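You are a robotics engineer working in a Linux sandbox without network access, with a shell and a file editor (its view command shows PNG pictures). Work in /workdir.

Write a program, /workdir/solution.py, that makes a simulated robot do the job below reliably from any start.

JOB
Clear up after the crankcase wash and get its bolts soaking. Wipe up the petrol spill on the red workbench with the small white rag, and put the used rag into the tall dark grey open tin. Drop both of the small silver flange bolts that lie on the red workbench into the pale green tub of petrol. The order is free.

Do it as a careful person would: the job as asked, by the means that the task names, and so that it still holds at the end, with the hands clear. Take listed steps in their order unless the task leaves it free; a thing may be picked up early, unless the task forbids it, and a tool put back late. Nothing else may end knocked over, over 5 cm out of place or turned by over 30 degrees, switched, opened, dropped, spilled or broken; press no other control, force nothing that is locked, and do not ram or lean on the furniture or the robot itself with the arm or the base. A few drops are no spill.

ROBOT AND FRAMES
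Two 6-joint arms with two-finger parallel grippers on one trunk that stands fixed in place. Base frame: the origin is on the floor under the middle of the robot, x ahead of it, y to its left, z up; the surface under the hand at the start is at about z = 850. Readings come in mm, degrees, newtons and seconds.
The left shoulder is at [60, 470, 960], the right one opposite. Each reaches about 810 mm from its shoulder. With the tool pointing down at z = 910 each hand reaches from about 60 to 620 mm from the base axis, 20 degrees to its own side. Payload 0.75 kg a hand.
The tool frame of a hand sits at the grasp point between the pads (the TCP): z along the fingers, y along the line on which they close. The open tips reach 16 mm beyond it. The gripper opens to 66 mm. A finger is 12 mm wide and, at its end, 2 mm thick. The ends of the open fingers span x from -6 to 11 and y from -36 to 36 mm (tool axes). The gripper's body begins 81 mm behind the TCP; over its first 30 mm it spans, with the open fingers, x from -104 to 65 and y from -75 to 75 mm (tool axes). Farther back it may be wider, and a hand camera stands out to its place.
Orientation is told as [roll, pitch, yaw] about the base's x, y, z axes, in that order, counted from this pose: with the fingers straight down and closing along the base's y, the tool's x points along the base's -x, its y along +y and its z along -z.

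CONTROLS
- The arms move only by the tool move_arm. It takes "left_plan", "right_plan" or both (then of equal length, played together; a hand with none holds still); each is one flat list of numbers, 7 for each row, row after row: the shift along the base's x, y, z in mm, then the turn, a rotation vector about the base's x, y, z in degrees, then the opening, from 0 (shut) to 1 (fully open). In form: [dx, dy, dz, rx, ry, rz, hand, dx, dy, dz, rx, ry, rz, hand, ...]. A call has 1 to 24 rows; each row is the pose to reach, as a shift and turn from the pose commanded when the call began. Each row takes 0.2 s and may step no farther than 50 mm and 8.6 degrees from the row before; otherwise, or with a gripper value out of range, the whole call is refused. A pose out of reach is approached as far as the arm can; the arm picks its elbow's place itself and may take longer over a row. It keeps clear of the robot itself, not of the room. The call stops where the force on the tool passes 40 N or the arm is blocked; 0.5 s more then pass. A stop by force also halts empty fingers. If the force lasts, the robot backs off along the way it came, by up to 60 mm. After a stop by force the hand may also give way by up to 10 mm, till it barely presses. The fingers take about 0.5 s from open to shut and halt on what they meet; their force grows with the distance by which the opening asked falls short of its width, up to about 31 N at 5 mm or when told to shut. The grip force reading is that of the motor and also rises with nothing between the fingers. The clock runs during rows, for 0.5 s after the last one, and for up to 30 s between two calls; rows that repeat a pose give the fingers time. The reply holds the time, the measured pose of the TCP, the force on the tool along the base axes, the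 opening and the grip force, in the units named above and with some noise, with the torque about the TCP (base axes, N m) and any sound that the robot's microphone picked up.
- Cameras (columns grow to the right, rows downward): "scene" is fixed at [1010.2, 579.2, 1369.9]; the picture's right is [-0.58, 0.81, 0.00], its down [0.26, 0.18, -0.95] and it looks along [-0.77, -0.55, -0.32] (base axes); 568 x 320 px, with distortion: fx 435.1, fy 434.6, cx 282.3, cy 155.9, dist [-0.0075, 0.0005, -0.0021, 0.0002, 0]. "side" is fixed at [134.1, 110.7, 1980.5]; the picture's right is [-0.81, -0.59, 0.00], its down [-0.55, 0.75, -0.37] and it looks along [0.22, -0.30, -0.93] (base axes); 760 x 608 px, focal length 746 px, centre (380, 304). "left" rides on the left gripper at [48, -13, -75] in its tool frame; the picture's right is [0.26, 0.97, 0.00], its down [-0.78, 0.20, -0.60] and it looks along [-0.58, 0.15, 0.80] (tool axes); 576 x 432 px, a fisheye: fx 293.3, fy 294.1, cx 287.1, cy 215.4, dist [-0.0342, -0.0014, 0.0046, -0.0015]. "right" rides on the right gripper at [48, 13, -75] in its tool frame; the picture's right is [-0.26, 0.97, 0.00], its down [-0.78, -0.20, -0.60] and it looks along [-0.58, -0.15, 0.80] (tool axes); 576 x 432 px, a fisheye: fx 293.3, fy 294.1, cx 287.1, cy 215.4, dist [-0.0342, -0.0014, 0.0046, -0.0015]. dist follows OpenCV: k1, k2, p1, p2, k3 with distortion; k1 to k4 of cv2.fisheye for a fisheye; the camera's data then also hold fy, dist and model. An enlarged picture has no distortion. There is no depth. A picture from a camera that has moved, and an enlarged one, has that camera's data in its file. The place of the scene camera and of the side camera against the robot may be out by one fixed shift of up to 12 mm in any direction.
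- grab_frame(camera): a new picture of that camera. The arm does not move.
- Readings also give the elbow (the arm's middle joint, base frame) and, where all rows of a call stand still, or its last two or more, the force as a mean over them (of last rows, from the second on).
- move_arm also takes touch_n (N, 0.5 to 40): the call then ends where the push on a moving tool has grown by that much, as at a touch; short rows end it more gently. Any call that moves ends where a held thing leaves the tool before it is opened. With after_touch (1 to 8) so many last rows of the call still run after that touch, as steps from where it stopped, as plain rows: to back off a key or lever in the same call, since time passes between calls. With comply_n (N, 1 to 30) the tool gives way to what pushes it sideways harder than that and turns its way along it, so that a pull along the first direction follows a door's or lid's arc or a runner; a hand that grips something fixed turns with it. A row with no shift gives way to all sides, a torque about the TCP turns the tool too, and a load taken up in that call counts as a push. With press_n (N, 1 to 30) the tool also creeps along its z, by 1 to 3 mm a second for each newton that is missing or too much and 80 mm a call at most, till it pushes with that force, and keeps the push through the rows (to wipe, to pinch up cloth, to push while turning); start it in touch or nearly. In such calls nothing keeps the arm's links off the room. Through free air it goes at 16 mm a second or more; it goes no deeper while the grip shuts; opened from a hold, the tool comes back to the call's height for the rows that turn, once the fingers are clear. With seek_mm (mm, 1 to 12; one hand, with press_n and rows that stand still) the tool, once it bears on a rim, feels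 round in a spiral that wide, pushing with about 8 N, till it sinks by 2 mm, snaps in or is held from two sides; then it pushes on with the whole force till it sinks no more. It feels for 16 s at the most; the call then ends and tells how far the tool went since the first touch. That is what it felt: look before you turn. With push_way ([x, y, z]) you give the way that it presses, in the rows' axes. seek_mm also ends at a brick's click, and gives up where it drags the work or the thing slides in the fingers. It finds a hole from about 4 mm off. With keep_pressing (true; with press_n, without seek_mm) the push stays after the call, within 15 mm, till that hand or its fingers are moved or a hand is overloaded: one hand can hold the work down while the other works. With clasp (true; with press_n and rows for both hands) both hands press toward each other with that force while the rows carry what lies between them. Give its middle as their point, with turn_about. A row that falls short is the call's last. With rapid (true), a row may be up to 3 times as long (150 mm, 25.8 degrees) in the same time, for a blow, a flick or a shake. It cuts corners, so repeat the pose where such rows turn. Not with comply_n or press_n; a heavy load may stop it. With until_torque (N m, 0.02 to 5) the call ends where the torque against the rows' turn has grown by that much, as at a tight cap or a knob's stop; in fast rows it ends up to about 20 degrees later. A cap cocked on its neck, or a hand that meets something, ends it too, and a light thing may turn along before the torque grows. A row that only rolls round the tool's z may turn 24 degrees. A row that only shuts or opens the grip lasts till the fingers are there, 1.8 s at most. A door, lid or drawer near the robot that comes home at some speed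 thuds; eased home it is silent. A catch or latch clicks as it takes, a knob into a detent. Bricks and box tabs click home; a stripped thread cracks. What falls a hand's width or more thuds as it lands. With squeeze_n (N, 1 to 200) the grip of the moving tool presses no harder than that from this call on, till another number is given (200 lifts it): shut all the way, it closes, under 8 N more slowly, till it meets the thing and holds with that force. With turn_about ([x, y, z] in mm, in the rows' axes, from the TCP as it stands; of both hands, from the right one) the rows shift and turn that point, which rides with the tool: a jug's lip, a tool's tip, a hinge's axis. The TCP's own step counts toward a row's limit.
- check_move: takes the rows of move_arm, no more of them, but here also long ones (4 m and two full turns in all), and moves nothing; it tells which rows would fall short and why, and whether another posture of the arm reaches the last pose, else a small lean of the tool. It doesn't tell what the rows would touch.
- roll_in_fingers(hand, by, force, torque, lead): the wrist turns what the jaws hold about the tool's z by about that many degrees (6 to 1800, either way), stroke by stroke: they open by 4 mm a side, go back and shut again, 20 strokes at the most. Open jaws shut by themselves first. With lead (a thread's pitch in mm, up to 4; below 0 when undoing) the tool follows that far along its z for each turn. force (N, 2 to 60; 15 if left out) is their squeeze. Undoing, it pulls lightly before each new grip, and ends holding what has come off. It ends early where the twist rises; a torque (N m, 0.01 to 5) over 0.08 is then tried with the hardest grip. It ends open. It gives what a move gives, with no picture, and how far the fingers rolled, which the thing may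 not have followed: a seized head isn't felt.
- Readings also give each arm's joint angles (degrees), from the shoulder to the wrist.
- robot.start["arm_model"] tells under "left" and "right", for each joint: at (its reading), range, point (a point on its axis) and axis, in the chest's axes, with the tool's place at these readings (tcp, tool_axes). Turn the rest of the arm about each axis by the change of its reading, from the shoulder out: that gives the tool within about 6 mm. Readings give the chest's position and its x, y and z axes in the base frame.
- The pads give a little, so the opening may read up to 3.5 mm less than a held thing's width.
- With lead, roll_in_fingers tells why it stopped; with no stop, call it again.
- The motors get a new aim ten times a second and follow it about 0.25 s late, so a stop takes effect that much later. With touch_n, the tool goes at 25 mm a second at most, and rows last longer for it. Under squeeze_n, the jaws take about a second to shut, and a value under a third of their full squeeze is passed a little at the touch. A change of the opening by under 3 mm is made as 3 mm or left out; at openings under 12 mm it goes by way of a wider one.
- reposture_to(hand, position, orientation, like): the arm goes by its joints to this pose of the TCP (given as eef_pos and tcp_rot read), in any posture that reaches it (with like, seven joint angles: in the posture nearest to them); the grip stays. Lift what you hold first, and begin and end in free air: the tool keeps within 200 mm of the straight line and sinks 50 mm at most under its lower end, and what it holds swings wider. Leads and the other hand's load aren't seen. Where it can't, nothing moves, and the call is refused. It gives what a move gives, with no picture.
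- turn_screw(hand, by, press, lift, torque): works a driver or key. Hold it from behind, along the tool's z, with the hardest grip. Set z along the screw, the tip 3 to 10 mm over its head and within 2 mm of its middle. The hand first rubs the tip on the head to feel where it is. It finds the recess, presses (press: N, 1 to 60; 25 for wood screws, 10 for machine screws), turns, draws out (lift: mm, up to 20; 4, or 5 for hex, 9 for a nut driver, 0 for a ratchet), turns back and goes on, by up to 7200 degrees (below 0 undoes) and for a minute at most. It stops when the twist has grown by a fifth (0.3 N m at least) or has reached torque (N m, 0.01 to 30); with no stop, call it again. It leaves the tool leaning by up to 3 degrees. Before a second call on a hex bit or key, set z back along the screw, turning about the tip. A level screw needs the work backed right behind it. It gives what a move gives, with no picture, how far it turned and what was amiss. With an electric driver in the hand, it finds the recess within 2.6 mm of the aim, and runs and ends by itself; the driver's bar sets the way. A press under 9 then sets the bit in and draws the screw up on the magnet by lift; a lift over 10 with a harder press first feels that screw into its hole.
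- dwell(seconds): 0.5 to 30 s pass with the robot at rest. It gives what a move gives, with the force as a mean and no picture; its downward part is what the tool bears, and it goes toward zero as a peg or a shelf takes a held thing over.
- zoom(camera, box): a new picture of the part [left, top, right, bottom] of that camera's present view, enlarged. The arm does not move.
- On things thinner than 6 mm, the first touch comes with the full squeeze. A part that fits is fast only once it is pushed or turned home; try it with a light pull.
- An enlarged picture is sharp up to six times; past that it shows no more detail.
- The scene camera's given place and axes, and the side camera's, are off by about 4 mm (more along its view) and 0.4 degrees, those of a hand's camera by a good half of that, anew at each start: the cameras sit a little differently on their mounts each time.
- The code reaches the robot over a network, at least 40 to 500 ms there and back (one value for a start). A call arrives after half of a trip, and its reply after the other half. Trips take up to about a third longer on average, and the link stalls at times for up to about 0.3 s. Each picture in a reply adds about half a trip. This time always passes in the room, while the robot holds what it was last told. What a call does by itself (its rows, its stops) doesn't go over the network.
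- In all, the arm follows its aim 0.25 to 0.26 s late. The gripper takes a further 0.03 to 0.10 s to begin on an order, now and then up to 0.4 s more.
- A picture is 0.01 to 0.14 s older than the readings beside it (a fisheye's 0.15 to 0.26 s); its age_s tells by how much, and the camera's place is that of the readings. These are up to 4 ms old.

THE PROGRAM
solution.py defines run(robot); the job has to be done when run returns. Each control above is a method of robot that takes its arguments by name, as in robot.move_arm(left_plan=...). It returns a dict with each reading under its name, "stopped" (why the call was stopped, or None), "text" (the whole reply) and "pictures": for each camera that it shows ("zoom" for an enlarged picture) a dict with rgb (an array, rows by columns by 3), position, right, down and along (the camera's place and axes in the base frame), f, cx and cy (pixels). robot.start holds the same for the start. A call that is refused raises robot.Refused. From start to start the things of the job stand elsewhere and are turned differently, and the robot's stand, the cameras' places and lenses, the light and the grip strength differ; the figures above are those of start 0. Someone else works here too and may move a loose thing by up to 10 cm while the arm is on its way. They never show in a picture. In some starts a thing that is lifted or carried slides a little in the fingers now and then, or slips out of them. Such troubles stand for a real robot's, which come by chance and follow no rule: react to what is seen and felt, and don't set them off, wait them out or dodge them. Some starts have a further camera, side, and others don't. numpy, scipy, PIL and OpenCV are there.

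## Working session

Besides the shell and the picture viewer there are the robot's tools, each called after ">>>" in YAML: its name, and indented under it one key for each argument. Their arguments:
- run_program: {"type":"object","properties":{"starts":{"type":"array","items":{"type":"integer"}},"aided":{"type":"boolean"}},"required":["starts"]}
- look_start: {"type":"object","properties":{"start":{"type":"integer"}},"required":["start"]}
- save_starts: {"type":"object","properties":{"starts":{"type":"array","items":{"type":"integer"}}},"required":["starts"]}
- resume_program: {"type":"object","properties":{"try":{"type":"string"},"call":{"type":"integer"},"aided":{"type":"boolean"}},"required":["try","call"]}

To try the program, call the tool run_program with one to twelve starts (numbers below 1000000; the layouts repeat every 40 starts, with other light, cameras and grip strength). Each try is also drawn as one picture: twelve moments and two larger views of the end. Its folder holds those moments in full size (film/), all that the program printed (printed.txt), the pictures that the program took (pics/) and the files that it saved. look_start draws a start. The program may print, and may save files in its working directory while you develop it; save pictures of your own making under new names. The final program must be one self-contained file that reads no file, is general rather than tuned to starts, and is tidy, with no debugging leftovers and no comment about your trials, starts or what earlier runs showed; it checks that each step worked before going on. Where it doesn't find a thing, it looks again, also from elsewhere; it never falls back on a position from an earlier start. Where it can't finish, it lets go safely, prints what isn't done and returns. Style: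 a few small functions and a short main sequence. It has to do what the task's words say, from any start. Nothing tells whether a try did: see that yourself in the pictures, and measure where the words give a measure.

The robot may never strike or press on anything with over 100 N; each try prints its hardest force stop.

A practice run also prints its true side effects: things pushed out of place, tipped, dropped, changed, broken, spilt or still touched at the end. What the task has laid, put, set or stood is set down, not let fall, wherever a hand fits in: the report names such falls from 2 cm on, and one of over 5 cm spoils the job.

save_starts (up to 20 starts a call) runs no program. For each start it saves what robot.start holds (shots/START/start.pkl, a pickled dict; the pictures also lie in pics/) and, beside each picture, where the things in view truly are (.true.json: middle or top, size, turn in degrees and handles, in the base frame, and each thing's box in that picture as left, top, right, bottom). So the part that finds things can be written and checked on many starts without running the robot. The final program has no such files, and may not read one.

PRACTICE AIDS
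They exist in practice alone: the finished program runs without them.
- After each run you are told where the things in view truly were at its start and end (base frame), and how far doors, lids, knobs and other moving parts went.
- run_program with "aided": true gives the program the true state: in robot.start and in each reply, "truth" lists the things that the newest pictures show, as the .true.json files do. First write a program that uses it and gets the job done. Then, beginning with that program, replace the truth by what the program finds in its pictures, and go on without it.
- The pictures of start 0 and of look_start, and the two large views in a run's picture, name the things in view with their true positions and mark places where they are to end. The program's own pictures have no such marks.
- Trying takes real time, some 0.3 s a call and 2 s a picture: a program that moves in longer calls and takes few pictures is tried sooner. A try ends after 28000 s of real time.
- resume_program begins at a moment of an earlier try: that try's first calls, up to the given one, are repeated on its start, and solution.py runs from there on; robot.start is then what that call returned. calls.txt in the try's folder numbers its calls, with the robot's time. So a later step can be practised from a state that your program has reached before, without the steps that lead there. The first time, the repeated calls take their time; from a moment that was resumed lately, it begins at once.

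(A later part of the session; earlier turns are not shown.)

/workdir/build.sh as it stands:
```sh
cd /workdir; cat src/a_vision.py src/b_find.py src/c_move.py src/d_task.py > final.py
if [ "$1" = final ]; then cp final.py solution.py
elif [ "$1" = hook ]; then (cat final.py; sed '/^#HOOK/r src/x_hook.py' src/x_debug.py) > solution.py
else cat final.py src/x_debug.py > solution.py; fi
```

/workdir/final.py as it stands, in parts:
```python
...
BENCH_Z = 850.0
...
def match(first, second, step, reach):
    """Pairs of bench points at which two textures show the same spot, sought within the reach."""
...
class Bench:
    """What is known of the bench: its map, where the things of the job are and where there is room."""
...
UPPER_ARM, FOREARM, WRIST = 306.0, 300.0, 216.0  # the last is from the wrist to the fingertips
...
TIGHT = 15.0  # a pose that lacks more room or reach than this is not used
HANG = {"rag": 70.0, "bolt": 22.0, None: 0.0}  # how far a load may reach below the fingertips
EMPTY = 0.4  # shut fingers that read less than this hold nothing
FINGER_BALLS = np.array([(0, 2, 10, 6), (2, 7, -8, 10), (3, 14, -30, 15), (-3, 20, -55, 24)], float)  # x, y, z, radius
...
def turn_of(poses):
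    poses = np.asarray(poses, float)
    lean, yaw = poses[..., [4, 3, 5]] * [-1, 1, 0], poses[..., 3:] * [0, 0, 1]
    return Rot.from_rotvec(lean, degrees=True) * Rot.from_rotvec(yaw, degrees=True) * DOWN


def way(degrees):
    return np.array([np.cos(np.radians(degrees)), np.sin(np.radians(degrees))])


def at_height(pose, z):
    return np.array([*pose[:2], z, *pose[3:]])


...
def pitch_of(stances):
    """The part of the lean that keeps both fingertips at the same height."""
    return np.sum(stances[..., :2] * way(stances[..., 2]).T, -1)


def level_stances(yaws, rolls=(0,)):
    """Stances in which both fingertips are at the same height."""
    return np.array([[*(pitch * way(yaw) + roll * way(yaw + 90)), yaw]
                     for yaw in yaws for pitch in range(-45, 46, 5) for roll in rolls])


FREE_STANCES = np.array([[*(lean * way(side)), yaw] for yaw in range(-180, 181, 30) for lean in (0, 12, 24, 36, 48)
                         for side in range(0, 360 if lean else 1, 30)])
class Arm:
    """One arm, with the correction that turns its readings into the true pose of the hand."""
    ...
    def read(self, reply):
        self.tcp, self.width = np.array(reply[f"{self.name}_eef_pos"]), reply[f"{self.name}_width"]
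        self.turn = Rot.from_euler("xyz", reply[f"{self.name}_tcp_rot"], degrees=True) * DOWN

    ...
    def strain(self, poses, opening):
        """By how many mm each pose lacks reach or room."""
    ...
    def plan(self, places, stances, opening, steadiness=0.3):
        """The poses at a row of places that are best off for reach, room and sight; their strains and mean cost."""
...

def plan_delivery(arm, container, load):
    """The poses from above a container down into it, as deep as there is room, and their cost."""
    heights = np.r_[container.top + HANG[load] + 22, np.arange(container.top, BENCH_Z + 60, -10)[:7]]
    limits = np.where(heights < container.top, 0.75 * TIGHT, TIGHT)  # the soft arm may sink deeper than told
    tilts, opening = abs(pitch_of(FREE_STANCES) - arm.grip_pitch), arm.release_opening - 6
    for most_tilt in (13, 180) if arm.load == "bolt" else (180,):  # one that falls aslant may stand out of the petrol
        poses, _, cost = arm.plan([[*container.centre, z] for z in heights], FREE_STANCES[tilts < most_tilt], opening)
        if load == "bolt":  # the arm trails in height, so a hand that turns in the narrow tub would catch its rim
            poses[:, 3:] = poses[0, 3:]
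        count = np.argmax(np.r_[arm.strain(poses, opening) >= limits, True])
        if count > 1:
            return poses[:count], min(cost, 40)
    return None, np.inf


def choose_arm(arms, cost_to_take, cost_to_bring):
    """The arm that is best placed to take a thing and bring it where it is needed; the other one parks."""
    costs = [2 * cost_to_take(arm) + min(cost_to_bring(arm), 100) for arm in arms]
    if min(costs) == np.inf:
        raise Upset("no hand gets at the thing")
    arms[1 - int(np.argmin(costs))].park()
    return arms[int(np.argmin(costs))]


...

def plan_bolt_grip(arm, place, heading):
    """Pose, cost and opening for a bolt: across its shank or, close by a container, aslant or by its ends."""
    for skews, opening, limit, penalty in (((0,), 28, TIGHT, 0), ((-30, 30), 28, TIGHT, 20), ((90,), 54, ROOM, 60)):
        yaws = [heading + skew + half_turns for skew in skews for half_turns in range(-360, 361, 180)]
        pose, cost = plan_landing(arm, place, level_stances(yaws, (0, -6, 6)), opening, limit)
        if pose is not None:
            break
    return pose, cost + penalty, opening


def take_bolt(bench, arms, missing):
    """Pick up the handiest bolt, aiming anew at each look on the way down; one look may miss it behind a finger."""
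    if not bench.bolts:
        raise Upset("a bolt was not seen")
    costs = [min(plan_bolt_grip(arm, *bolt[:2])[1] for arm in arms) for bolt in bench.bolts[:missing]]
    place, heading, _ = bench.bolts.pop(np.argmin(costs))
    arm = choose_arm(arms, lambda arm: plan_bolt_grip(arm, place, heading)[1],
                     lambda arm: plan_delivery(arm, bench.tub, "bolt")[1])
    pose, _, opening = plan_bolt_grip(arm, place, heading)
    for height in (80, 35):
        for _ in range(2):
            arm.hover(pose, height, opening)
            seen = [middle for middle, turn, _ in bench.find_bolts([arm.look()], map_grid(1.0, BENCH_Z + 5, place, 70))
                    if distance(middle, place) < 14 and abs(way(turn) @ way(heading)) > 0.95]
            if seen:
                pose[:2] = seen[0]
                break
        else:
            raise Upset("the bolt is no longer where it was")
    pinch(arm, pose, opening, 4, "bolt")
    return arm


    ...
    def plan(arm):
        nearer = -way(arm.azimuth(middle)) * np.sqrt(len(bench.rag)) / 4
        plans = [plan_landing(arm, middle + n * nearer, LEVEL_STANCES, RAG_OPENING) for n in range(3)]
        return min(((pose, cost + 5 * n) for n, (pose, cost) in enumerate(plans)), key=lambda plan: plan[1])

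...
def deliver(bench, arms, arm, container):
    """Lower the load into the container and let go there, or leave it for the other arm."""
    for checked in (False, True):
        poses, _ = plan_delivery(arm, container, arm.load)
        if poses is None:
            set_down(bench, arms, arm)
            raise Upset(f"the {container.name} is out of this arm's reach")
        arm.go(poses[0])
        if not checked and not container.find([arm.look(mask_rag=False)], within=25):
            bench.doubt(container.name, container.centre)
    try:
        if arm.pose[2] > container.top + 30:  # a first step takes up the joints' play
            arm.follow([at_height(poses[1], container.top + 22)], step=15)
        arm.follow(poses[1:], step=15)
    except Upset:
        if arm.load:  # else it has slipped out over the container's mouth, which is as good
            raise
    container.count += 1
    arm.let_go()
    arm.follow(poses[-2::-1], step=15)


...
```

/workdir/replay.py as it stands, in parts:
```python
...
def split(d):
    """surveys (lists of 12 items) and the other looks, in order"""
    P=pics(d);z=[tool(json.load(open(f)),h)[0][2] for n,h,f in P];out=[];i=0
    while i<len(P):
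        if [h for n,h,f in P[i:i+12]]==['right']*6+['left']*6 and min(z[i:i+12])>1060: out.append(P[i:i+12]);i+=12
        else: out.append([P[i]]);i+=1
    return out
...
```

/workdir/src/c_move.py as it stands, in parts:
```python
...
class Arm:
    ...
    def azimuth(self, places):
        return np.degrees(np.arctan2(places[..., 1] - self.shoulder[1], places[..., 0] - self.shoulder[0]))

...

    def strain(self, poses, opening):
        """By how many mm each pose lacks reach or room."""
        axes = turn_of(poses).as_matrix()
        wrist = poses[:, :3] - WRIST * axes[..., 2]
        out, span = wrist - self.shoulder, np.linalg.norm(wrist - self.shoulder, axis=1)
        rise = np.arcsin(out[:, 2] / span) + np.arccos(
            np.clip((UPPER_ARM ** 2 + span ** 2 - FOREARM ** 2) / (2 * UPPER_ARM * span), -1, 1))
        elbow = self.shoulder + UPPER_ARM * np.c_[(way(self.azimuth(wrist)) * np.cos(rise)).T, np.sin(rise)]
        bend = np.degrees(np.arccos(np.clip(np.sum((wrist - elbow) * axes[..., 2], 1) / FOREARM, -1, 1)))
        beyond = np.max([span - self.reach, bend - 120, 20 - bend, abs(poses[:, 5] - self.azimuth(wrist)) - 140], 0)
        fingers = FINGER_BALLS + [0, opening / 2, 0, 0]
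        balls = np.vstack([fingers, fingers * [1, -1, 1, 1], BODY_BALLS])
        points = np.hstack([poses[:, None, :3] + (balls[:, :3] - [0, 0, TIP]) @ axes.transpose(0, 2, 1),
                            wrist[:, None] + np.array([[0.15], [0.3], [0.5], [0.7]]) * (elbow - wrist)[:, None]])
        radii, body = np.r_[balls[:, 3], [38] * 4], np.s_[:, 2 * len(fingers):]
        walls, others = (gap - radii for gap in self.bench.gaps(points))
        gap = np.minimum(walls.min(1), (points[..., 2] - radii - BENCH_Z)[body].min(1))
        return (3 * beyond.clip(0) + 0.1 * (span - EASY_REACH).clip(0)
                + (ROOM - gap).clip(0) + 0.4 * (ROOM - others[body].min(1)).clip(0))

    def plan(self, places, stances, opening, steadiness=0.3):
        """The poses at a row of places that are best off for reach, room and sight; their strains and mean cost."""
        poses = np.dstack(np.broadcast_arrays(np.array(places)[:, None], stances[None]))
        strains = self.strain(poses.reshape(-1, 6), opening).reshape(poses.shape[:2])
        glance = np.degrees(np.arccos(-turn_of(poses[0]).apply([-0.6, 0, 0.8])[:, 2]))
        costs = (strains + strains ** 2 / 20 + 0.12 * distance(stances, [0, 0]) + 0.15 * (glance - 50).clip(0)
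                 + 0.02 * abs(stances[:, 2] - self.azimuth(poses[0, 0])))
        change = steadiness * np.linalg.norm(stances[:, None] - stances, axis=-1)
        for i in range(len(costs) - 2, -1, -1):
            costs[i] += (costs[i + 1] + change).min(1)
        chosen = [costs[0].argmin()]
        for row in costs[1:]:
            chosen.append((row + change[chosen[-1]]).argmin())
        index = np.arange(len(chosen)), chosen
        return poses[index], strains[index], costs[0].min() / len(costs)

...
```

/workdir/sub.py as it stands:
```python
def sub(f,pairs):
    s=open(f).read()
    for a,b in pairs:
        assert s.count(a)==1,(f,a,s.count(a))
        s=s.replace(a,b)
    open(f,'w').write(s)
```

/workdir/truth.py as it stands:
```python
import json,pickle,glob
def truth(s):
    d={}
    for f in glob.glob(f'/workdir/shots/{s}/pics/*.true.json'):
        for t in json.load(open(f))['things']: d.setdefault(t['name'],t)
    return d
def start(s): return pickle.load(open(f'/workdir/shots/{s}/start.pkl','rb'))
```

```bash
cd /workdir; bash build.sh final; cat > t51.py <<'E'
import sys,time
from truth import *
exec(open('final.py').read())
class R: pass
Arm.park=lambda s:None
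def lv(yaws,rolls,p): return np.array([[*(p*way(y)+r*way(y+90)),y] for y in yaws for r in rolls])
def deliv(arm,c,stances,steady):
    heights=np.r_[c.top+44,np.arange(c.top,BENCH_Z+60,-10)[:7]];limits=np.where(heights<c.top,0.75*TIGHT,TIGHT)
    poses,_,cost=arm.plan([[*c.centre,z] for z in heights],stances,20,steady);poses[:,3:]=poses[0,3:]
    st=arm.strain(poses,20);n=np.argmax(np.r_[st>=limits,True])
    if n<2: return 'none'
    p=poses[n-1];span=np.linalg.norm(poses[0,:3]-turn_of(poses[0]).apply([0,0,WRIST])-arm.shoulder)
    return f"z{p[2]:.0f} p{pitch_of(p[3:]):.0f} r{p[3:5]@way(p[5]+90):.0f} s{st[:2].max():.0f} L{span:.0f}"
for s in range(40):
    T=truth(s);r=R();r.start=start(s);b=Bench()
    try: b.tin.centre=np.array(T['waste petrol tin']['centre'][:2]);b.tub.centre=np.array(T['pale green tub']['centre'][:2])
    except KeyError: print(s,'missing');continue
    arms=[Arm(r,b,n) for n in('right','left')];o=[]
    for n in T:
        if 'bolt' in n:
            p=np.array(T[n]['centre'][:2]);h=T[n]['yaw']
            a=choose_arm(arms,lambda a:plan_bolt_grip(a,p,h)[1],lambda a:plan_delivery(a,b.tub,'bolt')[1])
            g=pitch_of(plan_bolt_grip(a,p,h)[0][3:]);S=lv(range(-180,181,10),range(-36,37,6),g)
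            o.append(f"{a.name[0]} g{g:.0f}: free {deliv(a,b.tub,FREE_STANCES,.3)} / lev {deliv(a,b.tub,S,.3)}")
    print(s,' || '.join(o))
E
python3 t51.py
```

```text
0 r g-5: free z925 p-24 r0 s3 L578 / lev z935 p-5 r-30 s11 L555 || r g0: free z925 p-24 r0 s3 L578 / lev z935 p0 r30 s11 L555
1 l g0: free z915 p-12 r0 s2 L561 / lev z925 p0 r-6 s4 L585 || l g-5: free z915 p-12 r0 s2 L561 / lev z925 p-5 r6 s4 L583
2 l g-15: free z915 p0 r0 s0 L502 / lev z915 p-15 r-0 s0 L449 || l g35: free z915 p0 r0 s0 L502 / lev z925 p35 r-0 s1 L551
3 l g15: free z915 p0 r0 s0 L434 / lev z915 p15 r0 s0 L479 || l g0: free z915 p0 r0 s0 L434 / lev z915 p0 r0 s0 L434
4 l g0: free z915 p0 r0 s0 L427 / lev z915 p0 r0 s0 L427 || l g-10: free z915 p0 r0 s0 L427 / lev z915 p-10 r-0 s0 L394
5 l g0: free z915 p0 r0 s0 L417 / lev z915 p0 r0 s0 L417 || l g0: free z915 p0 r0 s0 L417 / lev z915 p0 r0 s0 L417
6 l g0: free z915 p0 r0 s0 L421 / lev z915 p0 r0 s0 L421 || l g-0: free z915 p0 r0 s0 L421 / lev z915 p-0 r-0 s0 L421
7 l g0: free z915 p-12 r0 s0 L541 / lev z915 p0 r0 s4 L583 || r g0: free z925 p-24 r0 s4 L585 / lev z935 p-0 r-30 s11 L562
8 l g0: free z915 p0 r0 s0 L487 / lev z915 p0 r0 s0 L487 || l g0: free z915 p0 r0 s0 L487 / lev z915 p0 r0 s0 L487
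9 l g15: free z915 p0 r0 s0 L526 / lev z915 p15 r0 s2 L561 || l g-5: free z915 p0 r0 s0 L526 / lev z915 p-5 r-0 s0 L509
10 l g-15: free z915 p0 r0 s0 L494 / lev z915 p-15 r-0 s0 L442 || r g-5: free z935 p-48 r0 s10 L556 / lev none
11 r g0: free z935 p-48 r0 s11 L559 / lev none || l g5: free z915 p0 r0 s0 L471 / lev z915 p5 r0 s0 L487
12 l g0: free z915 p0 r0 s0 L377 / lev z915 p0 r0 s0 L377 || l g-20: free z915 p0 r0 s0 L377 / lev z925 p-20 r-0 s0 L313
13 l g5: free z915 p0 r0 s0 L544 / lev z915 p5 r0 s2 L561 || r g0: free z925 p-24 r0 s2 L565 / lev z935 p0 r24 s9 L565
14 l g0: free z915 p0 r0 s0 L413 / lev z915 p0 r0 s0 L413 || l g0: free z915 p0 r0 s0 L413 / lev z915 p0 r0 s0 L413
15 l g0: free z915 p0 r0 s0 L544 / lev z915 p0 r0 s0 L544 || l g-35: free z915 p0 r0 s0 L544 / lev z935 p-35 r-0 s4 L416
16 l g-5: free z915 p-12 r0 s3 L577 / lev z925 p-5 r12 s5 L584 || l g0: free z915 p-12 r0 s3 L577 / lev z925 p0 r18 s5 L556
17 l g40: free z915 p0 r0 s0 L401 / lev z925 p40 r0 s3 L499 || l g25: free z915 p0 r0 s0 L401 / lev z915 p25 r0 s0 L468
18 l g0: free z915 p0 r0 s0 L382 / lev z915 p0 r0 s0 L382 || l g-20: free z915 p0 r0 s0 L382 / lev z925 p-20 r-0 s0 L317
19 l g0: free z915 p0 r0 s0 L491 / lev z915 p0 r0 s0 L491 || r g0: free z935 p-36 r0 s4 L555 / lev none
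20 l g0: free z915 p0 r0 s0 L492 / lev z915 p0 r0 s0 L492 || l g-15: free z915 p0 r0 s0 L492 / lev z915 p-15 r-0 s0 L440
21 l g0: free z915 p0 r0 s2 L561 / lev z915 p0 r0 s2 L561 || l g30: free z915 p0 r0 s2 L561 / lev z925 p30 r-0 s0 L546
22 r g0: free z925 p-24 r0 s1 L558 / lev z935 p0 r24 s8 L559 || r g0: free z925 p-24 r0 s1 L558 / lev z935 p0 r24 s8 L559
23 l g-5: free z915 p0 r0 s0 L499 / lev z915 p-5 r-0 s0 L482 || l g0: free z915 p0 r0 s0 L499 / lev z915 p0 r0 s0 L499
24 r g-10: free z915 p-12 r0 s1 L551 / lev z915 p-10 r-0 s1 L558 || r g0: free z915 p-12 r0 s1 L551 / lev z915 p-0 r6 s4 L582
25 r g0: free z935 p-36 r0 s4 L555 / lev none || r g0: free z935 p-36 r0 s4 L555 / lev none
26 r g0: free z925 p-24 r0 s1 L541 / lev z925 p-0 r-18 s5 L563 || r g0: free z925 p-24 r0 s1 L541 / lev z925 p-0 r-18 s5 L563
27 l g-5: free z915 p0 r0 s0 L479 / lev z915 p-5 r-0 s0 L463 || r g0: free none / lev none
28 l g0: free z915 p0 r0 s0 L425 / lev z915 p0 r0 s0 L425 || l g0: free z915 p0 r0 s0 L425 / lev z915 p0 r0 s0 L425
29 l g-10: free z915 p0 r0 s3 L572 / lev z915 p-10 r-0 s0 L537 || l g-35: free z915 p0 r0 s3 L572 / lev z935 p-35 r-0 s4 L444
30 r g0: free z925 p-24 r0 s4 L584 / lev z935 p-0 r-30 s11 L559 || r g0: free z925 p-24 r0 s4 L584 / lev z935 p-0 r-30 s11 L559
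31 l g35: free z915 p0 r0 s1 L554 / lev z925 p35 r0 s1 L548 || r g0: free z935 p-36 r0 s6 L570 / lev none
32 l g0: free z925 p-24 r0 s1 L544 / lev z925 p0 r-18 s6 L565 || r g0: free z935 p-36 r0 s4 L558 / lev none
33 r g-10: free z935 p-36 r0 s5 L567 / lev z935 p-10 r-30 s15 L583 || l g-20: free z915 p0 r0 s2 L569 / lev z925 p-20 r-0 s0 L497
34 l g-10: free z915 p0 r0 s2 L570 / lev z915 p-10 r-0 s0 L535 || l g30: free z915 p0 r0 s2 L570 / lev z925 p30 r-0 s0 L545
35 l g20: free z915 p0 r0 s0 L398 / lev z915 p20 r0 s0 L453 || l g0: free z915 p0 r0 s0 L398 / lev z915 p0 r0 s0 L398
36 l g0: free z915 p0 r0 s0 L387 / lev z915 p0 r0 s0 L387 || l g0: free z915 p0 r0 s0 L387 / lev z915 p0 r0 s0 L387
37 l g0: free z915 p0 r0 s0 L461 / lev z915 p0 r0 s0 L461 || l g0: free z915 p0 r0 s0 L461 / lev z915 p0 r0 s0 L461
38 l g35: free z915 p0 r0 s0 L490 / lev z925 p35 r-0 s1 L545 || r g0: free z935 p-36 r0 s4 L556 / lev none
39 r g0: free z925 p-24 r0 s1 L554 / lev z935 p-0 r-24 s8 L554 || r g0: free z925 p-24 r0 s1 L554 / lev z935 p-0 r-24 s8 L554
```

```bash
cd /workdir; cp -r src src_v18; cat > e.py <<'E'
from sub import sub
sub('src/c_move.py',[('''def level_stances(yaws, rolls=(0,)):''','''def level_stances(yaws, rolls=(0,), pitches=PITCHES):'''),
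('''for yaw in yaws for pitch in range(-45, 46, 5) for roll in rolls])''','''for yaw in yaws for pitch in pitches for roll in rolls])'''),
('''EMPTY = 0.4 ''','''PITCHES = range(-45, 46, 5)
EMPTY = 0.4 ''')])
s=open('src/d_task.py').read()
a=s.index('def plan_delivery');b=s.index('def choose_arm')
s=s[:a]+'''def plan_delivery(arm, container, load, stances=FREE_STANCES):
    """The poses from above a container down into it, as deep as there is room, and their cost."""
    heights = np.r_[container.top + HANG[load] + 22, np.arange(container.top, BENCH_Z + 60, -10)[:7]]
    limits = np.where(heights < container.top, 0.75 * TIGHT, TIGHT)  # the soft arm may sink deeper than told
    opening = arm.release_opening - 6
    poses, _, cost = arm.plan([[*container.centre, z] for z in heights], stances, opening)
    if load == "bolt":  # the arm trails in height, so a hand that turns in the narrow tub would catch its rim
        poses[:, 3:] = poses[0, 3:]
    count = np.argmax(np.r_[arm.strain(poses, opening) >= limits, True])
    return (poses[:count], min(cost, 40)) if count > 1 else (None, np.inf)


def plan_level_drop(arm, tub, grip_pitch):
    """A delivery that keeps the bolt level, since one that falls aslant may end on its head, out of the petrol."""
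    return plan_delivery(arm, tub, "bolt", level_stances(range(-180, 181, 15), range(-24, 25, 6), [grip_pitch]))


'''+s[b:]
open('src/d_task.py','w').write(s)
sub('src/d_task.py',[('def plan_bolt_grip(arm, place, heading):','def plan_bolt_grip(arm, place, heading, pitches=PITCHES):'),
('level_stances(yaws, (0, -6, 6)), opening','level_stances(yaws, (0, -6, 6), pitches), opening'),
('''    pose, _, opening = plan_bolt_grip(arm, place, heading)
''','''    pitch = min(PITCHES, key=lambda pitch: plan_bolt_grip(arm, place, heading, [pitch])[1]
                + min(plan_level_drop(arm, bench.tub, pitch)[1], 50))
    pose, _, opening = plan_bolt_grip(arm, place, heading, [pitch])
'''),
('''        poses, _ = plan_delivery(arm, container, arm.load)
        if poses is None:
''','''        poses = plan_level_drop(arm, container, arm.grip_pitch)[0] if arm.load == "bolt" else None
        if poses is None:
            poses, _ = plan_delivery(arm, container, arm.load)
        if poses is None:
''')])
E
python3 e.py; bash build.sh final; cat > t51.py <<'E'
import sys,time
from truth import *
exec(open('final.py').read())
class R: pass
Arm.park=lambda s:None
def show(arm,poses,cost):
    if poses is None: return 'none'
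    st=arm.strain(poses,20);p=poses[-1];span=np.linalg.norm(poses[0,:3]-turn_of(poses[0]).apply([0,0,WRIST])-arm.shoulder)
    return f"z{p[2]:.0f} p{pitch_of(p[3:]):.0f} r{p[3:5]@way(p[5]+90):.0f} s{st[:2].max():.0f} L{span:.0f} c{cost:.0f}"
for s in range(40):
    T=truth(s);r=R();r.start=start(s);b=Bench()
    b.tin.centre=np.array(T['waste petrol tin']['centre'][:2]);b.tub.centre=np.array(T['pale green tub']['centre'][:2])
    arms=[Arm(r,b,n) for n in('right','left')];o=[]
    for n in T:
        if 'bolt' in n:
            p=np.array(T[n]['centre'][:2]);h=T[n]['yaw']
            a=choose_arm(arms,lambda a:plan_bolt_grip(a,p,h)[1],lambda a:plan_delivery(a,b.tub,'bolt')[1])
            G=plan_bolt_grip(a,p,h);t=time.time()
            pi=min(PITCHES,key=lambda q:plan_bolt_grip(a,p,h,[q])[1]+min(plan_level_drop(a,b.tub,q)[1],50));t=time.time()-t
            H=plan_bolt_grip(a,p,h,[pi]);st=a.strain(np.array([at_height(H[0],z) for z in(850,880,910)]),28).max()
            d=plan_level_drop(a,b.tub,pi)
            o.append(f"{a.name[0]} g{pitch_of(G[0][3:]):.0f}(c{G[1]:.0f})>{pi}(c{H[1]:.0f} s{st:.0f}) {show(a,*d) if d[0] is not None else 'FREE '+show(a,*plan_delivery(a,b.tub,'bolt'))}")
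    print(s,' || '.join(o))
print(t)
E
python3 t51.py
```

```text
0 r g-5(c1)>-20(c4 s0) z935 p-20 r-12 s7 L582 c16 || r g0(c1)>-20(c4 s0) z935 p-20 r-12 s7 L582 c16
1 l g0(c1)>-10(c1 s0) z915 p-10 r-0 s2 L568 c5 || l g-5(c5)>-10(c5 s3) z915 p-10 r-0 s2 L568 c5
2 l g-15(c4)>-5(c5 s4) z915 p-5 r-0 s0 L485 c3 || l g35(c9)>30(c10 s3) z925 p30 r-0 s0 L541 c12
3 l g15(c3)>15(c3 s0) z915 p15 r0 s0 L479 c4 || l g0(c1)>0(c1 s0) z915 p0 r0 s0 L434 c2
4 l g0(c0)>0(c0 s0) z915 p0 r0 s0 L427 c2 || l g-10(c3)>-10(c3 s1) z915 p-10 r-0 s0 L394 c4
5 l g0(c0)>0(c0 s0) z915 p0 r0 s0 L417 c2 || l g0(c1)>0(c1 s0) z915 p0 r0 s0 L417 c2
6 l g0(c1)>0(c1 s0) z915 p0 r0 s0 L421 c2 || l g-0(c1)>0(c1 s0) z915 p0 r0 s0 L421 c2
7 l g0(c0)>-5(c1 s0) z915 p-5 r-0 s2 L566 c4 || r g0(c1)>-20(c4 s0) z935 p-20 r18 s10 L583 c17
8 l g0(c0)>0(c0 s0) z915 p0 r0 s0 L487 c2 || l g0(c0)>0(c0 s0) z915 p0 r0 s0 L487 c2
9 l g15(c4)>-5(c5 s3) z915 p-5 r-0 s0 L509 c3 || l g-5(c2)>0(c2 s0) z915 p0 r0 s0 L526 c2
10 l g-15(c7)>-10(c8 s6) z915 p-10 r-0 s0 L460 c4 || r g-5(c1)>30(c6 s2) z935 p30 r-24 s14 L588 c40
11 r g0(c1)>-40(c10 s2) z935 p-40 r-6 s10 L583 c37 || l g5(c1)>5(c1 s1) z915 p5 r0 s0 L487 c2
12 l g0(c1)>0(c1 s0) z915 p0 r0 s0 L377 c2 || l g-20(c4)>-15(c4 s2) z915 p-15 r-0 s0 L331 c7
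13 l g5(c4)>0(c5 s5) z915 p0 r0 s0 L544 c2 || r g0(c2)>-15(c4 s0) z935 p-15 r-18 s9 L582 c14
14 l g0(c0)>0(c0 s0) z915 p0 r0 s0 L413 c2 || l g0(c2)>0(c2 s0) z915 p0 r0 s0 L413 c2
15 l g0(c2)>0(c2 s2) z915 p0 r0 s0 L544 c2 || l g-35(c10)>35(c10 s3) z925 p35 r-0 s1 L545 c16
16 l g-5(c2)>-10(c2 s0) z915 p-10 r-0 s4 L584 c8 || l g0(c6)>-10(c7 s4) z915 p-10 r-0 s4 L584 c8
17 l g40(c29)>25(c31 s6) z915 p25 r0 s0 L468 c8 || l g25(c3)>20(c3 s1) z915 p20 r0 s0 L456 c6
18 l g0(c2)>0(c2 s0) z915 p0 r0 s0 L382 c2 || l g-20(c4)>-15(c6 s3) z915 p-15 r-0 s0 L334 c6
19 l g0(c2)>0(c2 s0) z915 p0 r0 s0 L491 c2 || r g0(c0)>30(c4 s0) z935 p30 r-12 s6 L573 c21
20 l g0(c2)>0(c2 s0) z915 p0 r0 s0 L492 c2 || l g-15(c3)>0(c4 s1) z915 p0 r0 s0 L492 c2
21 l g0(c1)>0(c1 s0) z915 p0 r0 s2 L561 c2 || l g30(c6)>-15(c7 s4) z915 p-15 r-0 s0 L508 c7
22 r g0(c0)>-15(c2 s0) z935 p-15 r-12 s6 L584 c12 || r g0(c1)>-15(c3 s0) z935 p-15 r-12 s6 L584 c12
23 l g-5(c2)>0(c2 s1) z915 p0 r0 s0 L499 c2 || l g0(c1)>0(c1 s0) z915 p0 r0 s0 L499 c2
24 r g-10(c5)>-10(c5 s2) z915 p-10 r0 s1 L558 c5 || r g0(c1)>-5(c2 s0) z915 p-5 r0 s3 L576 c5
25 r g0(c0)>30(c4 s0) z925 p30 r-6 s5 L585 c20 || r g0(c2)>30(c5 s0) z925 p30 r-6 s5 L585 c20
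26 r g0(c2)>-15(c4 s0) z915 p-15 r0 s3 L575 c8 || r g0(c1)>-15(c3 s0) z915 p-15 r0 s3 L575 c8
27 l g-5(c2)>0(c2 s1) z915 p0 r0 s0 L479 c2 || r g0(c0)>0(c0 s0) FREE none
28 l g0(c1)>0(c1 s0) z915 p0 r0 s0 L425 c2 || l g0(c2)>0(c2 s0) z915 p0 r0 s0 L425 c2
29 l g-10(c3)>-5(c3 s3) z915 p-5 r-0 s1 L555 c3 || l g-35(c12)>-35(c12 s4) z935 p-35 r-0 s4 L444 c24
30 r g0(c0)>-20(c4 s0) z935 p-20 r-18 s10 L581 c17 || r g0(c1)>-20(c5 s0) z935 p-20 r-18 s10 L581 c17
31 l g35(c11)>35(c11 s4) z925 p35 r-0 s1 L548 c16 || r g0(c0)>-30(c7 s0) z935 p-30 r12 s10 L584 c25
32 l g0(c1)>-15(c3 s0) z915 p-15 r-0 s3 L576 c9 || r g0(c2)>30(c5 s0) z935 p30 r-12 s6 L575 c22
33 r g-10(c3)>-30(c7 s0) z935 p-30 r12 s9 L581 c25 || l g-20(c6)>-15(c6 s4) z915 p-15 r-0 s0 L515 c6
34 l g-10(c2)>-5(c3 s2) z915 p-5 r-0 s1 L552 c3 || l g30(c10)>30(c10 s4) z925 p30 r-0 s0 L545 c13
35 l g20(c3)>15(c4 s5) z915 p15 r0 s0 L440 c5 || l g0(c0)>0(c0 s0) z915 p0 r0 s0 L398 c2
36 l g0(c1)>0(c1 s0) z915 p0 r0 s0 L387 c2 || l g0(c1)>0(c1 s0) z915 p0 r0 s0 L387 c2
37 l g0(c1)>0(c1 s0) z915 p0 r0 s0 L461 c2 || l g0(c1)>0(c1 s0) z915 p0 r0 s0 L461 c2
38 l g35(c10)>30(c14 s9) z925 p30 r-0 s0 L545 c11 || r g0(c1)>-25(c5 s0) z935 p-25 r-18 s10 L577 c21
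39 r g0(c0)>-15(c3 s0) z925 p-15 r-6 s4 L585 c11 || r g0(c1)>-15(c3 s0) z925 p-15 r-6 s4 L585 c11
0.28939247131347656
```

```bash
cd /workdir; for d in 70 80; do sed -i "s/np.arange(container.top, BENCH_Z + [0-9]*, -10)/np.arange(container.top, BENCH_Z + $d, -10)/" src/d_task.py; bash build.sh final; echo "#### $d"; python3 t51.py | grep -E "^(0|1|7|10|11|13|16|19|22|24|25|26|30|31|32|33|38|39) "; done
```

```text
#### 70
0 r g-5(c1)>-25(c5 s0) z925 p-25 r0 s3 L574 c10 || r g0(c1)>-25(c5 s0) z925 p-25 r0 s3 L574 c10
1 l g0(c1)>-10(c1 s0) z925 p-10 r-0 s2 L568 c3 || l g-5(c5)>-10(c5 s3) z925 p-10 r-0 s2 L568 c3
7 l g0(c0)>-5(c1 s0) z925 p-5 r-0 s2 L566 c2 || r g0(c1)>-25(c6 s0) z925 p-25 r0 s4 L581 c11
10 l g-15(c7)>-10(c8 s6) z925 p-10 r-0 s0 L460 c2 || r g-5(c1)>-40(c10 s2) z935 p-40 r0 s8 L583 c25
11 r g0(c1)>-40(c10 s2) z935 p-40 r-6 s10 L583 c26 || l g5(c1)>5(c1 s1) z925 p5 r0 s0 L487 c1
13 l g5(c4)>0(c5 s5) z925 p0 r0 s0 L544 c1 || r g0(c2)>-20(c5 s0) z925 p-20 r0 s4 L580 c8
16 l g-5(c2)>-15(c3 s0) z925 p-15 r-0 s2 L565 c4 || l g0(c6)>-15(c7 s4) z925 p-15 r-0 s2 L565 c4
19 l g0(c2)>0(c2 s0) z925 p0 r0 s0 L491 c1 || r g0(c0)>30(c4 s0) z935 p30 r-12 s6 L573 c16
22 r g0(c0)>-20(c3 s0) z925 p-20 r0 s3 L573 c7 || r g0(c1)>-20(c4 s0) z925 p-20 r0 s3 L573 c7
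24 r g-10(c5)>-10(c5 s2) z925 p-10 r0 s1 L558 c3 || r g0(c1)>-10(c2 s0) z925 p-10 r0 s1 L558 c3
25 r g0(c0)>30(c4 s0) z925 p30 r-6 s5 L585 c15 || r g0(c2)>30(c5 s0) z925 p30 r-6 s5 L585 c15
26 r g0(c2)>-15(c4 s0) z925 p-15 r0 s3 L575 c6 || r g0(c1)>-15(c3 s0) z925 p-15 r0 s3 L575 c6
30 r g0(c0)>-25(c5 s0) z925 p-25 r0 s3 L577 c10 || r g0(c1)>-25(c6 s0) z925 p-25 r0 s3 L577 c10
31 r g0(c1)>-30(c7 s0) z935 p-30 r12 s10 L584 c18 || r g0(c0)>-30(c7 s0) z935 p-30 r12 s10 L584 c18
32 l g0(c1)>-15(c3 s0) z925 p-15 r-0 s3 L576 c6 || r g0(c2)>35(c6 s0) z935 p35 r-6 s5 L575 c15
33 r g-10(c3)>-30(c7 s0) z935 p-30 r12 s9 L581 c18 || l g-20(c6)>-15(c6 s4) z925 p-15 r-0 s0 L515 c4
38 r g-10(c2)>-25(c6 s0) z935 p-25 r-18 s10 L577 c15 || r g0(c1)>-25(c5 s0) z935 p-25 r-18 s10 L577 c15
39 r g0(c0)>-15(c3 s0) z925 p-15 r-6 s4 L585 c8 || r g0(c1)>-15(c3 s0) z925 p-15 r-6 s4 L585 c8
#### 80
0 r g-5(c1)>-25(c5 s0) z935 p-25 r0 s3 L574 c8 || r g0(c1)>-25(c5 s0) z935 p-25 r0 s3 L574 c8
1 l g0(c1)>-10(c1 s0) z935 p-10 r6 s2 L563 c3 || r g0(c1)>-25(c5 s0) z935 p-25 r6 s6 L584 c10
7 l g0(c0)>-10(c1 s0) z935 p-10 r-0 s0 L548 c1 || r g0(c1)>-25(c6 s0) z935 p-25 r0 s4 L581 c9
10 l g-15(c7)>-15(c7 s4) z935 p-15 r-0 s0 L442 c2 || r g-5(c1)>35(c6 s1) z935 p35 r-24 s14 L575 c19
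11 r g0(c1)>-40(c10 s2) z935 p-40 r-6 s10 L583 c18 || l g5(c1)>5(c1 s1) z935 p5 r0 s0 L487 c1
13 r g-10(c1)>-20(c3 s0) z935 p-20 r0 s4 L580 c7 || r g0(c2)>-20(c5 s0) z935 p-20 r0 s4 L580 c7
16 l g-5(c2)>-15(c3 s0) z935 p-15 r-0 s2 L565 c3 || r g0(c1)>-30(c7 s0) z935 p-30 r0 s5 L581 c11
19 l g0(c2)>0(c2 s0) z935 p0 r0 s0 L491 c0 || r g0(c0)>30(c4 s0) z935 p30 r-12 s6 L573 c12
22 r g0(c0)>-20(c3 s0) z935 p-20 r0 s3 L573 c6 || r g0(c1)>-20(c4 s0) z935 p-20 r0 s3 L573 c6
24 r g-10(c5)>-10(c5 s2) z935 p-10 r0 s1 L558 c2 || r g0(c1)>-10(c2 s0) z935 p-10 r0 s1 L558 c2
25 r g0(c0)>30(c4 s0) z935 p30 r-6 s5 L585 c12 || r g0(c2)>35(c6 s0) z935 p35 r-6 s5 L570 c11
26 r g0(c2)>-15(c4 s0) z935 p-15 r0 s3 L575 c5 || r g0(c1)>-15(c3 s0) z935 p-15 r0 s3 L575 c5
30 r g0(c0)>-25(c5 s0) z935 p-25 r0 s3 L577 c8 || r g0(c1)>-25(c6 s0) z935 p-25 r0 s3 L577 c8
31 r g0(c1)>30(c5 s0) z935 p30 r-18 s9 L578 c16 || r g0(c0)>30(c4 s0) z935 p30 r-18 s9 L578 c16
32 l g0(c1)>-15(c3 s0) z935 p-15 r-0 s3 L576 c5 || r g0(c2)>30(c5 s0) z935 p30 r-12 s6 L575 c13
33 r g-10(c3)>-35(c9 s0) z935 p-35 r0 s5 L571 c12 || l g-20(c6)>-15(c6 s4) z935 p-15 r-0 s0 L515 c2
38 r g-10(c2)>-30(c7 s0) z935 p-30 r0 s4 L578 c11 || r g0(c1)>-30(c7 s0) z935 p-30 r0 s4 L578 c11
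39 r g0(c0)>-20(c4 s0) z935 p-20 r0 s2 L569 c5 || r g0(c1)>-20(c5 s0) z935 p-20 r0 s2 L569 c5
```

```bash
cd /workdir; sed -i "s/np.arange(container.top, BENCH_Z + [0-9]*, -10)/np.arange(container.top, BENCH_Z + 60, -10)/" src/d_task.py; bash build.sh final; cat > t52.py <<'E'
import glob,re,ast,numpy as np
exec(open('final.py').read())
g=lambda x,k:np.array(ast.literal_eval(re.search(k+r' (\[.*?\])',x).group(1)),float)
R=[]
for f in sorted(glob.glob('runs/*/log.txt')):
    if int(f[5:8])<13: continue
    for l in open(f):
        if re.match(r'\d+ t',l):
            p=g(l,'at');s=1 if l.split()[2]=='l' else -1
            span=np.linalg.norm(p[:3]-turn_of(p).apply([0,0,WRIST])-[60,470*s,960])
            if 'stopped' in l: print(f[5:-8],round(span),l[:110].strip(),re.search(r'row \d+',l).group(0) if 'row' in l else '')
            elif ' P ' not in l: R.append((span,np.linalg.norm(g(l,'F')),abs(g(l,'err')[2])))
R=np.array(R)
for lo,hi in zip([200,400,500,530,545,555,565,575,585],[400,500,530,545,555,565,575,585,620]):
    m=R[(R[:,0]>=lo)&(R[:,0]<hi)];print(lo,hi,len(m),'F',np.percentile(m[:,1],[50,90,99,100]).round(),'zerr',np.percentile(m[:,2],[50,90,100]).round())
E
python3 t52.py
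```

```text
016_start999977 381 76 t147/299 l 1 at [335, 361, 857, 28, 23, 31] err [-1, -1, 2, 0, 0, 0] F [-1, -1, 2] w 4.9 32.8 P the left ar row 1
028_start181025 581 92 t160/162 r 2 at [433, 53, 963, -20, -18, -60] err [0, -6, -41, 11, 0, 0] F [-19, -30, -8] w 26.2 0.0  the r row 5
034_start22 589 310 t611/684 r 1 at [437, -111, 874, 11, 10, 41] err [0, 1, -16, 1, 1, 0] F [-15, -13, -4] w 4.7 22.4  the rig row 6
200 400 312 F [ 7. 13. 17. 19.] zerr [ 3. 14. 20.]
400 500 4863 F [15. 18. 21. 24.] zerr [ 2. 13. 35.]
500 530 1621 F [15. 22. 24. 27.] zerr [ 2. 15. 35.]
530 545 1038 F [13. 23. 28. 29.] zerr [ 3. 16. 36.]
545 555 622 F [19. 26. 31. 33.] zerr [ 4. 26. 48.]
555 565 1063 F [20. 27. 31. 36.] zerr [ 4. 12. 48.]
565 575 1043 F [22. 30. 33. 37.] zerr [ 4. 12. 49.]
575 585 759 F [28. 32. 35. 38.] zerr [ 3. 15. 56.]
585 620 271 F [28. 34. 37. 39.] zerr [ 9. 23. 35.]
```

```bash
cd /workdir; cat > e.py <<'E'
from sub import sub
sub('src/c_move.py',[('''    def strain(self, poses, opening):
        """By how many mm each pose lacks reach or room."""''','''    def strain(self, poses, opening, spare=0):
        """By how many mm each pose lacks room or reach, with so much reach to spare."""'''),
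('''        beyond = np.max([span - self.reach, bend - 120, 20 - bend, abs(poses[:, 5] - self.azimuth(wrist)) - 140], 0)
''','''        swivel = abs(poses[:, 5] - self.azimuth(wrist))
        beyond = np.max([span + spare - self.reach, bend - 120, 20 - bend, swivel - 140], 0)
'''),
('opening, steadiness=0.3):','opening, steadiness=0.3, spare=0):'),
('self.strain(poses.reshape(-1, 6), opening).reshape','self.strain(poses.reshape(-1, 6), opening, spare).reshape')])
sub('src/d_task.py',[('''    opening = arm.release_opening - 6
    poses, _, cost = arm.plan([[*container.centre, z] for z in heights], stances, opening)
''','''    opening, spare = arm.release_opening - 6, 18 if load == "bolt" else 0
    poses, _, cost = arm.plan([[*container.centre, z] for z in heights], stances, opening, spare=spare)
''')])
E
python3 e.py; bash build.sh final; python3 t51.py
```

```text
0 r g-5(c1)>-25(c5 s0) z935 p-25 r-12 s6 L564 c17 || r g0(c1)>-25(c5 s0) z935 p-25 r-12 s6 L564 c17
1 l g0(c1)>-10(c1 s0) z925 p-10 r6 s2 L566 c6 || l g-5(c5)>-10(c5 s3) z925 p-10 r6 s2 L566 c6
2 l g-15(c4)>-5(c5 s4) z915 p-5 r-0 s0 L485 c3 || l g35(c9)>30(c10 s3) z925 p30 r-0 s0 L541 c12
3 l g15(c3)>15(c3 s0) z915 p15 r0 s0 L479 c4 || l g0(c1)>0(c1 s0) z915 p0 r0 s0 L434 c2
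4 l g0(c0)>0(c0 s0) z915 p0 r0 s0 L427 c2 || l g-10(c3)>-10(c3 s1) z915 p-10 r-0 s0 L394 c4
5 l g0(c0)>0(c0 s0) z915 p0 r0 s0 L417 c2 || l g0(c1)>0(c1 s0) z915 p0 r0 s0 L417 c2
6 l g0(c1)>0(c1 s0) z915 p0 r0 s0 L421 c2 || l g-0(c1)>0(c1 s0) z915 p0 r0 s0 L421 c2
7 l g0(c0)>-5(c1 s0) z915 p-5 r-0 s2 L566 c4 || r g0(c1)>35(c5 s0) z925 p35 r0 s2 L566 c18
8 l g0(c0)>0(c0 s0) z915 p0 r0 s0 L487 c2 || l g0(c0)>0(c0 s0) z915 p0 r0 s0 L487 c2
9 l g15(c4)>-5(c5 s3) z915 p-5 r-0 s0 L509 c3 || l g-5(c2)>0(c2 s0) z915 p0 r0 s0 L526 c2
10 l g-15(c7)>-10(c8 s6) z915 p-10 r-0 s0 L460 c4 || r g-5(c1)>30(c6 s2) z935 p30 r-24 s14 L588 c40
11 r g0(c1)>0(c1 s0) FREE z935 p-48 r0 s11 L559 c40 || l g5(c1)>5(c1 s1) z915 p5 r0 s0 L487 c2
12 l g0(c1)>0(c1 s0) z915 p0 r0 s0 L377 c2 || l g-20(c4)>-15(c4 s2) z915 p-15 r-0 s0 L331 c7
13 l g5(c4)>0(c5 s5) z915 p0 r0 s0 L544 c2 || r g0(c2)>-20(c5 s0) z935 p-20 r-18 s8 L564 c14
14 l g0(c0)>0(c0 s0) z915 p0 r0 s0 L413 c2 || l g0(c2)>0(c2 s0) z915 p0 r0 s0 L413 c2
15 l g0(c2)>0(c2 s2) z915 p0 r0 s0 L544 c2 || l g-35(c10)>35(c10 s3) z925 p35 r-0 s1 L545 c16
16 l g-5(c2)>-15(c3 s0) z915 p-15 r-0 s2 L565 c7 || l g0(c6)>-15(c7 s4) z915 p-15 r-0 s2 L565 c7
17 l g40(c29)>25(c31 s6) z915 p25 r0 s0 L468 c8 || l g25(c3)>20(c3 s1) z915 p20 r0 s0 L456 c6
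18 l g0(c2)>0(c2 s0) z915 p0 r0 s0 L382 c2 || l g-20(c4)>-15(c6 s3) z915 p-15 r-0 s0 L334 c6
19 l g0(c2)>0(c2 s0) z915 p0 r0 s0 L491 c2 || r g0(c0)>35(c4 s0) z935 p35 r-12 s6 L559 c25
20 l g0(c2)>0(c2 s0) z915 p0 r0 s0 L492 c2 || l g-15(c3)>0(c4 s1) z915 p0 r0 s0 L492 c2
21 l g0(c1)>0(c1 s0) z915 p0 r0 s2 L561 c2 || l g30(c6)>-15(c7 s4) z915 p-15 r-0 s0 L508 c7
22 r g0(c0)>-20(c3 s0) z925 p-20 r12 s5 L563 c13 || r g0(c1)>-20(c4 s0) z925 p-20 r12 s5 L563 c13
23 l g-5(c2)>0(c2 s1) z915 p0 r0 s0 L499 c2 || l g0(c1)>0(c1 s0) z915 p0 r0 s0 L499 c2
24 r g-10(c5)>-10(c5 s2) z915 p-10 r0 s1 L558 c5 || r g0(c1)>-10(c2 s0) z915 p-10 r0 s1 L558 c5
25 r g0(c0)>-30(c6 s0) z935 p-30 r18 s10 L561 c22 || r g0(c2)>35(c6 s0) z935 p35 r-24 s12 L538 c23
26 r g0(c2)>-15(c4 s0) z925 p-15 r-12 s4 L563 c10 || r g0(c1)>-15(c3 s0) z925 p-15 r-12 s4 L563 c10
27 l g-5(c2)>0(c2 s1) z915 p0 r0 s0 L479 c2 || r g0(c0)>0(c0 s0) FREE none
28 l g0(c1)>0(c1 s0) z915 p0 r0 s0 L425 c2 || l g0(c2)>0(c2 s0) z915 p0 r0 s0 L425 c2
29 l g-10(c3)>-5(c3 s3) z915 p-5 r-0 s1 L555 c3 || l g-35(c12)>-35(c12 s4) z935 p-35 r-0 s4 L444 c24
30 r g0(c0)>-25(c5 s0) z935 p-25 r-18 s9 L563 c17 || r g0(c1)>-25(c6 s0) z935 p-25 r-18 s9 L563 c17
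31 l g35(c11)>35(c11 s4) z925 p35 r-0 s1 L548 c16 || r g0(c0)>-35(c8 s0) z935 p-35 r12 s9 L567 c28
32 l g0(c1)>-15(c3 s0) z925 p-15 r12 s4 L565 c10 || r g0(c2)>35(c6 s0) z935 p35 r-12 s6 L561 c25
33 r g-10(c3)>-35(c9 s0) z935 p-35 r12 s9 L564 c27 || l g-20(c6)>-15(c6 s4) z915 p-15 r-0 s0 L515 c6
34 l g-10(c2)>-5(c3 s2) z915 p-5 r-0 s1 L552 c3 || l g30(c10)>30(c10 s4) z925 p30 r-0 s0 L545 c13
35 l g20(c3)>15(c4 s5) z915 p15 r0 s0 L440 c5 || l g0(c0)>0(c0 s0) z915 p0 r0 s0 L398 c2
36 l g0(c1)>0(c1 s0) z915 p0 r0 s0 L387 c2 || l g0(c1)>0(c1 s0) z915 p0 r0 s0 L387 c2
37 l g0(c1)>0(c1 s0) z915 p0 r0 s0 L461 c2 || l g0(c1)>0(c1 s0) z915 p0 r0 s0 L461 c2
38 l g35(c10)>30(c14 s9) z925 p30 r-0 s0 L545 c11 || r g0(c1)>-30(c7 s0) z935 p-30 r-18 s10 L560 c22
39 r g0(c0)>-20(c4 s0) z925 p-20 r-6 s3 L566 c11 || r g0(c1)>-20(c5 s0) z925 p-20 r-6 s3 L566 c11
0.19984912872314453
```

```bash
cd /workdir; sed -i 's/level_stances(range(-180, 181, 15), range(-24, 25, 6), \[grip_pitch\])/level_stances(range(-180, 181, 10), pitches=[grip_pitch])/' src/d_task.py; bash build.sh final; python3 t51.py | grep -E "^(0|1|7|10|11|13|16|19|22|24|25|26|29|30|31|32|33|38|39) "
```

```text
0 r g-5(c1)>-30(c6 s0) z925 p-30 r0 s2 L555 c18 || r g0(c1)>35(c5 s1) z925 p35 r0 s2 L564 c18
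1 l g0(c1)>-10(c1 s0) z915 p-10 r-0 s2 L568 c6 || l g-5(c5)>-10(c5 s3) z915 p-10 r-0 s2 L568 c6
7 l g0(c0)>-5(c1 s0) z915 p-5 r-0 s2 L566 c4 || r g0(c1)>35(c5 s0) z925 p35 r0 s2 L566 c18
10 l g-15(c7)>-10(c8 s6) z915 p-10 r-0 s0 L460 c4 || r g-5(c1)>-40(c10 s2) z935 p-40 r0 s8 L583 c40
11 r g0(c1)>-40(c10 s2) z935 p-40 r-0 s8 L585 c40 || l g5(c1)>5(c1 s1) z915 p5 r0 s0 L487 c2
13 l g5(c4)>0(c5 s5) z915 p0 r0 s0 L544 c2 || r g0(c2)>30(c5 s0) z925 p30 r0 s2 L567 c15
16 l g-5(c2)>-15(c3 s0) z915 p-15 r-0 s2 L565 c7 || l g0(c6)>-15(c7 s4) z915 p-15 r-0 s2 L565 c7
19 l g0(c2)>0(c2 s0) z915 p0 r0 s0 L491 c2 || r g0(c0)>40(c10 s10) z925 p40 r0 s3 L566 c23
22 r g0(c0)>30(c4 s0) z925 p30 r0 s1 L555 c14 || r g0(c1)>-25(c5 s0) z925 p-25 r0 s1 L554 c13
24 r g-10(c5)>-10(c5 s2) z915 p-10 r-0 s1 L558 c5 || r g0(c1)>-10(c2 s0) z915 p-10 r-0 s1 L558 c5
25 r g0(c0)>-35(c11 s8) z935 p-35 r-0 s4 L559 c24 || r g0(c2)>-35(c9 s0) z935 p-35 r-0 s4 L559 c24
26 r g0(c2)>-20(c5 s0) z925 p-20 r0 s1 L556 c10 || r g0(c1)>-20(c4 s0) z925 p-20 r0 s1 L556 c10
29 l g-10(c3)>-5(c3 s3) z915 p-5 r-0 s1 L555 c3 || l g-35(c12)>-35(c12 s4) z935 p-35 r-0 s4 L444 c24
30 r g0(c0)>-30(c6 s0) z925 p-30 r-0 s2 L559 c18 || r g0(c1)>35(c6 s1) z925 p35 r0 s2 L565 c18
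31 l g35(c11)>35(c11 s4) z925 p35 r0 s1 L548 c16 || r g0(c0)>-40(c10 s3) z935 p-40 r0 s6 L556 c31
32 l g0(c1)>-20(c4 s0) z925 p-20 r-0 s1 L557 c10 || r g0(c2)>-35(c9 s0) z935 p-35 r-0 s4 L560 c24
33 r g-10(c3)>-35(c9 s0) z935 p-35 r0 s5 L571 c31 || l g-20(c6)>-15(c6 s4) z915 p-15 r-0 s0 L515 c6
38 l g35(c10)>30(c14 s9) z925 p30 r0 s1 L550 c11 || r g0(c1)>-35(c8 s0) z935 p-35 r-0 s4 L558 c24
39 r g0(c0)>25(c3 s0) z915 p25 r0 s2 L568 c13 || r g0(c1)>25(c4 s0) z915 p25 r0 s2 L568 c13
```

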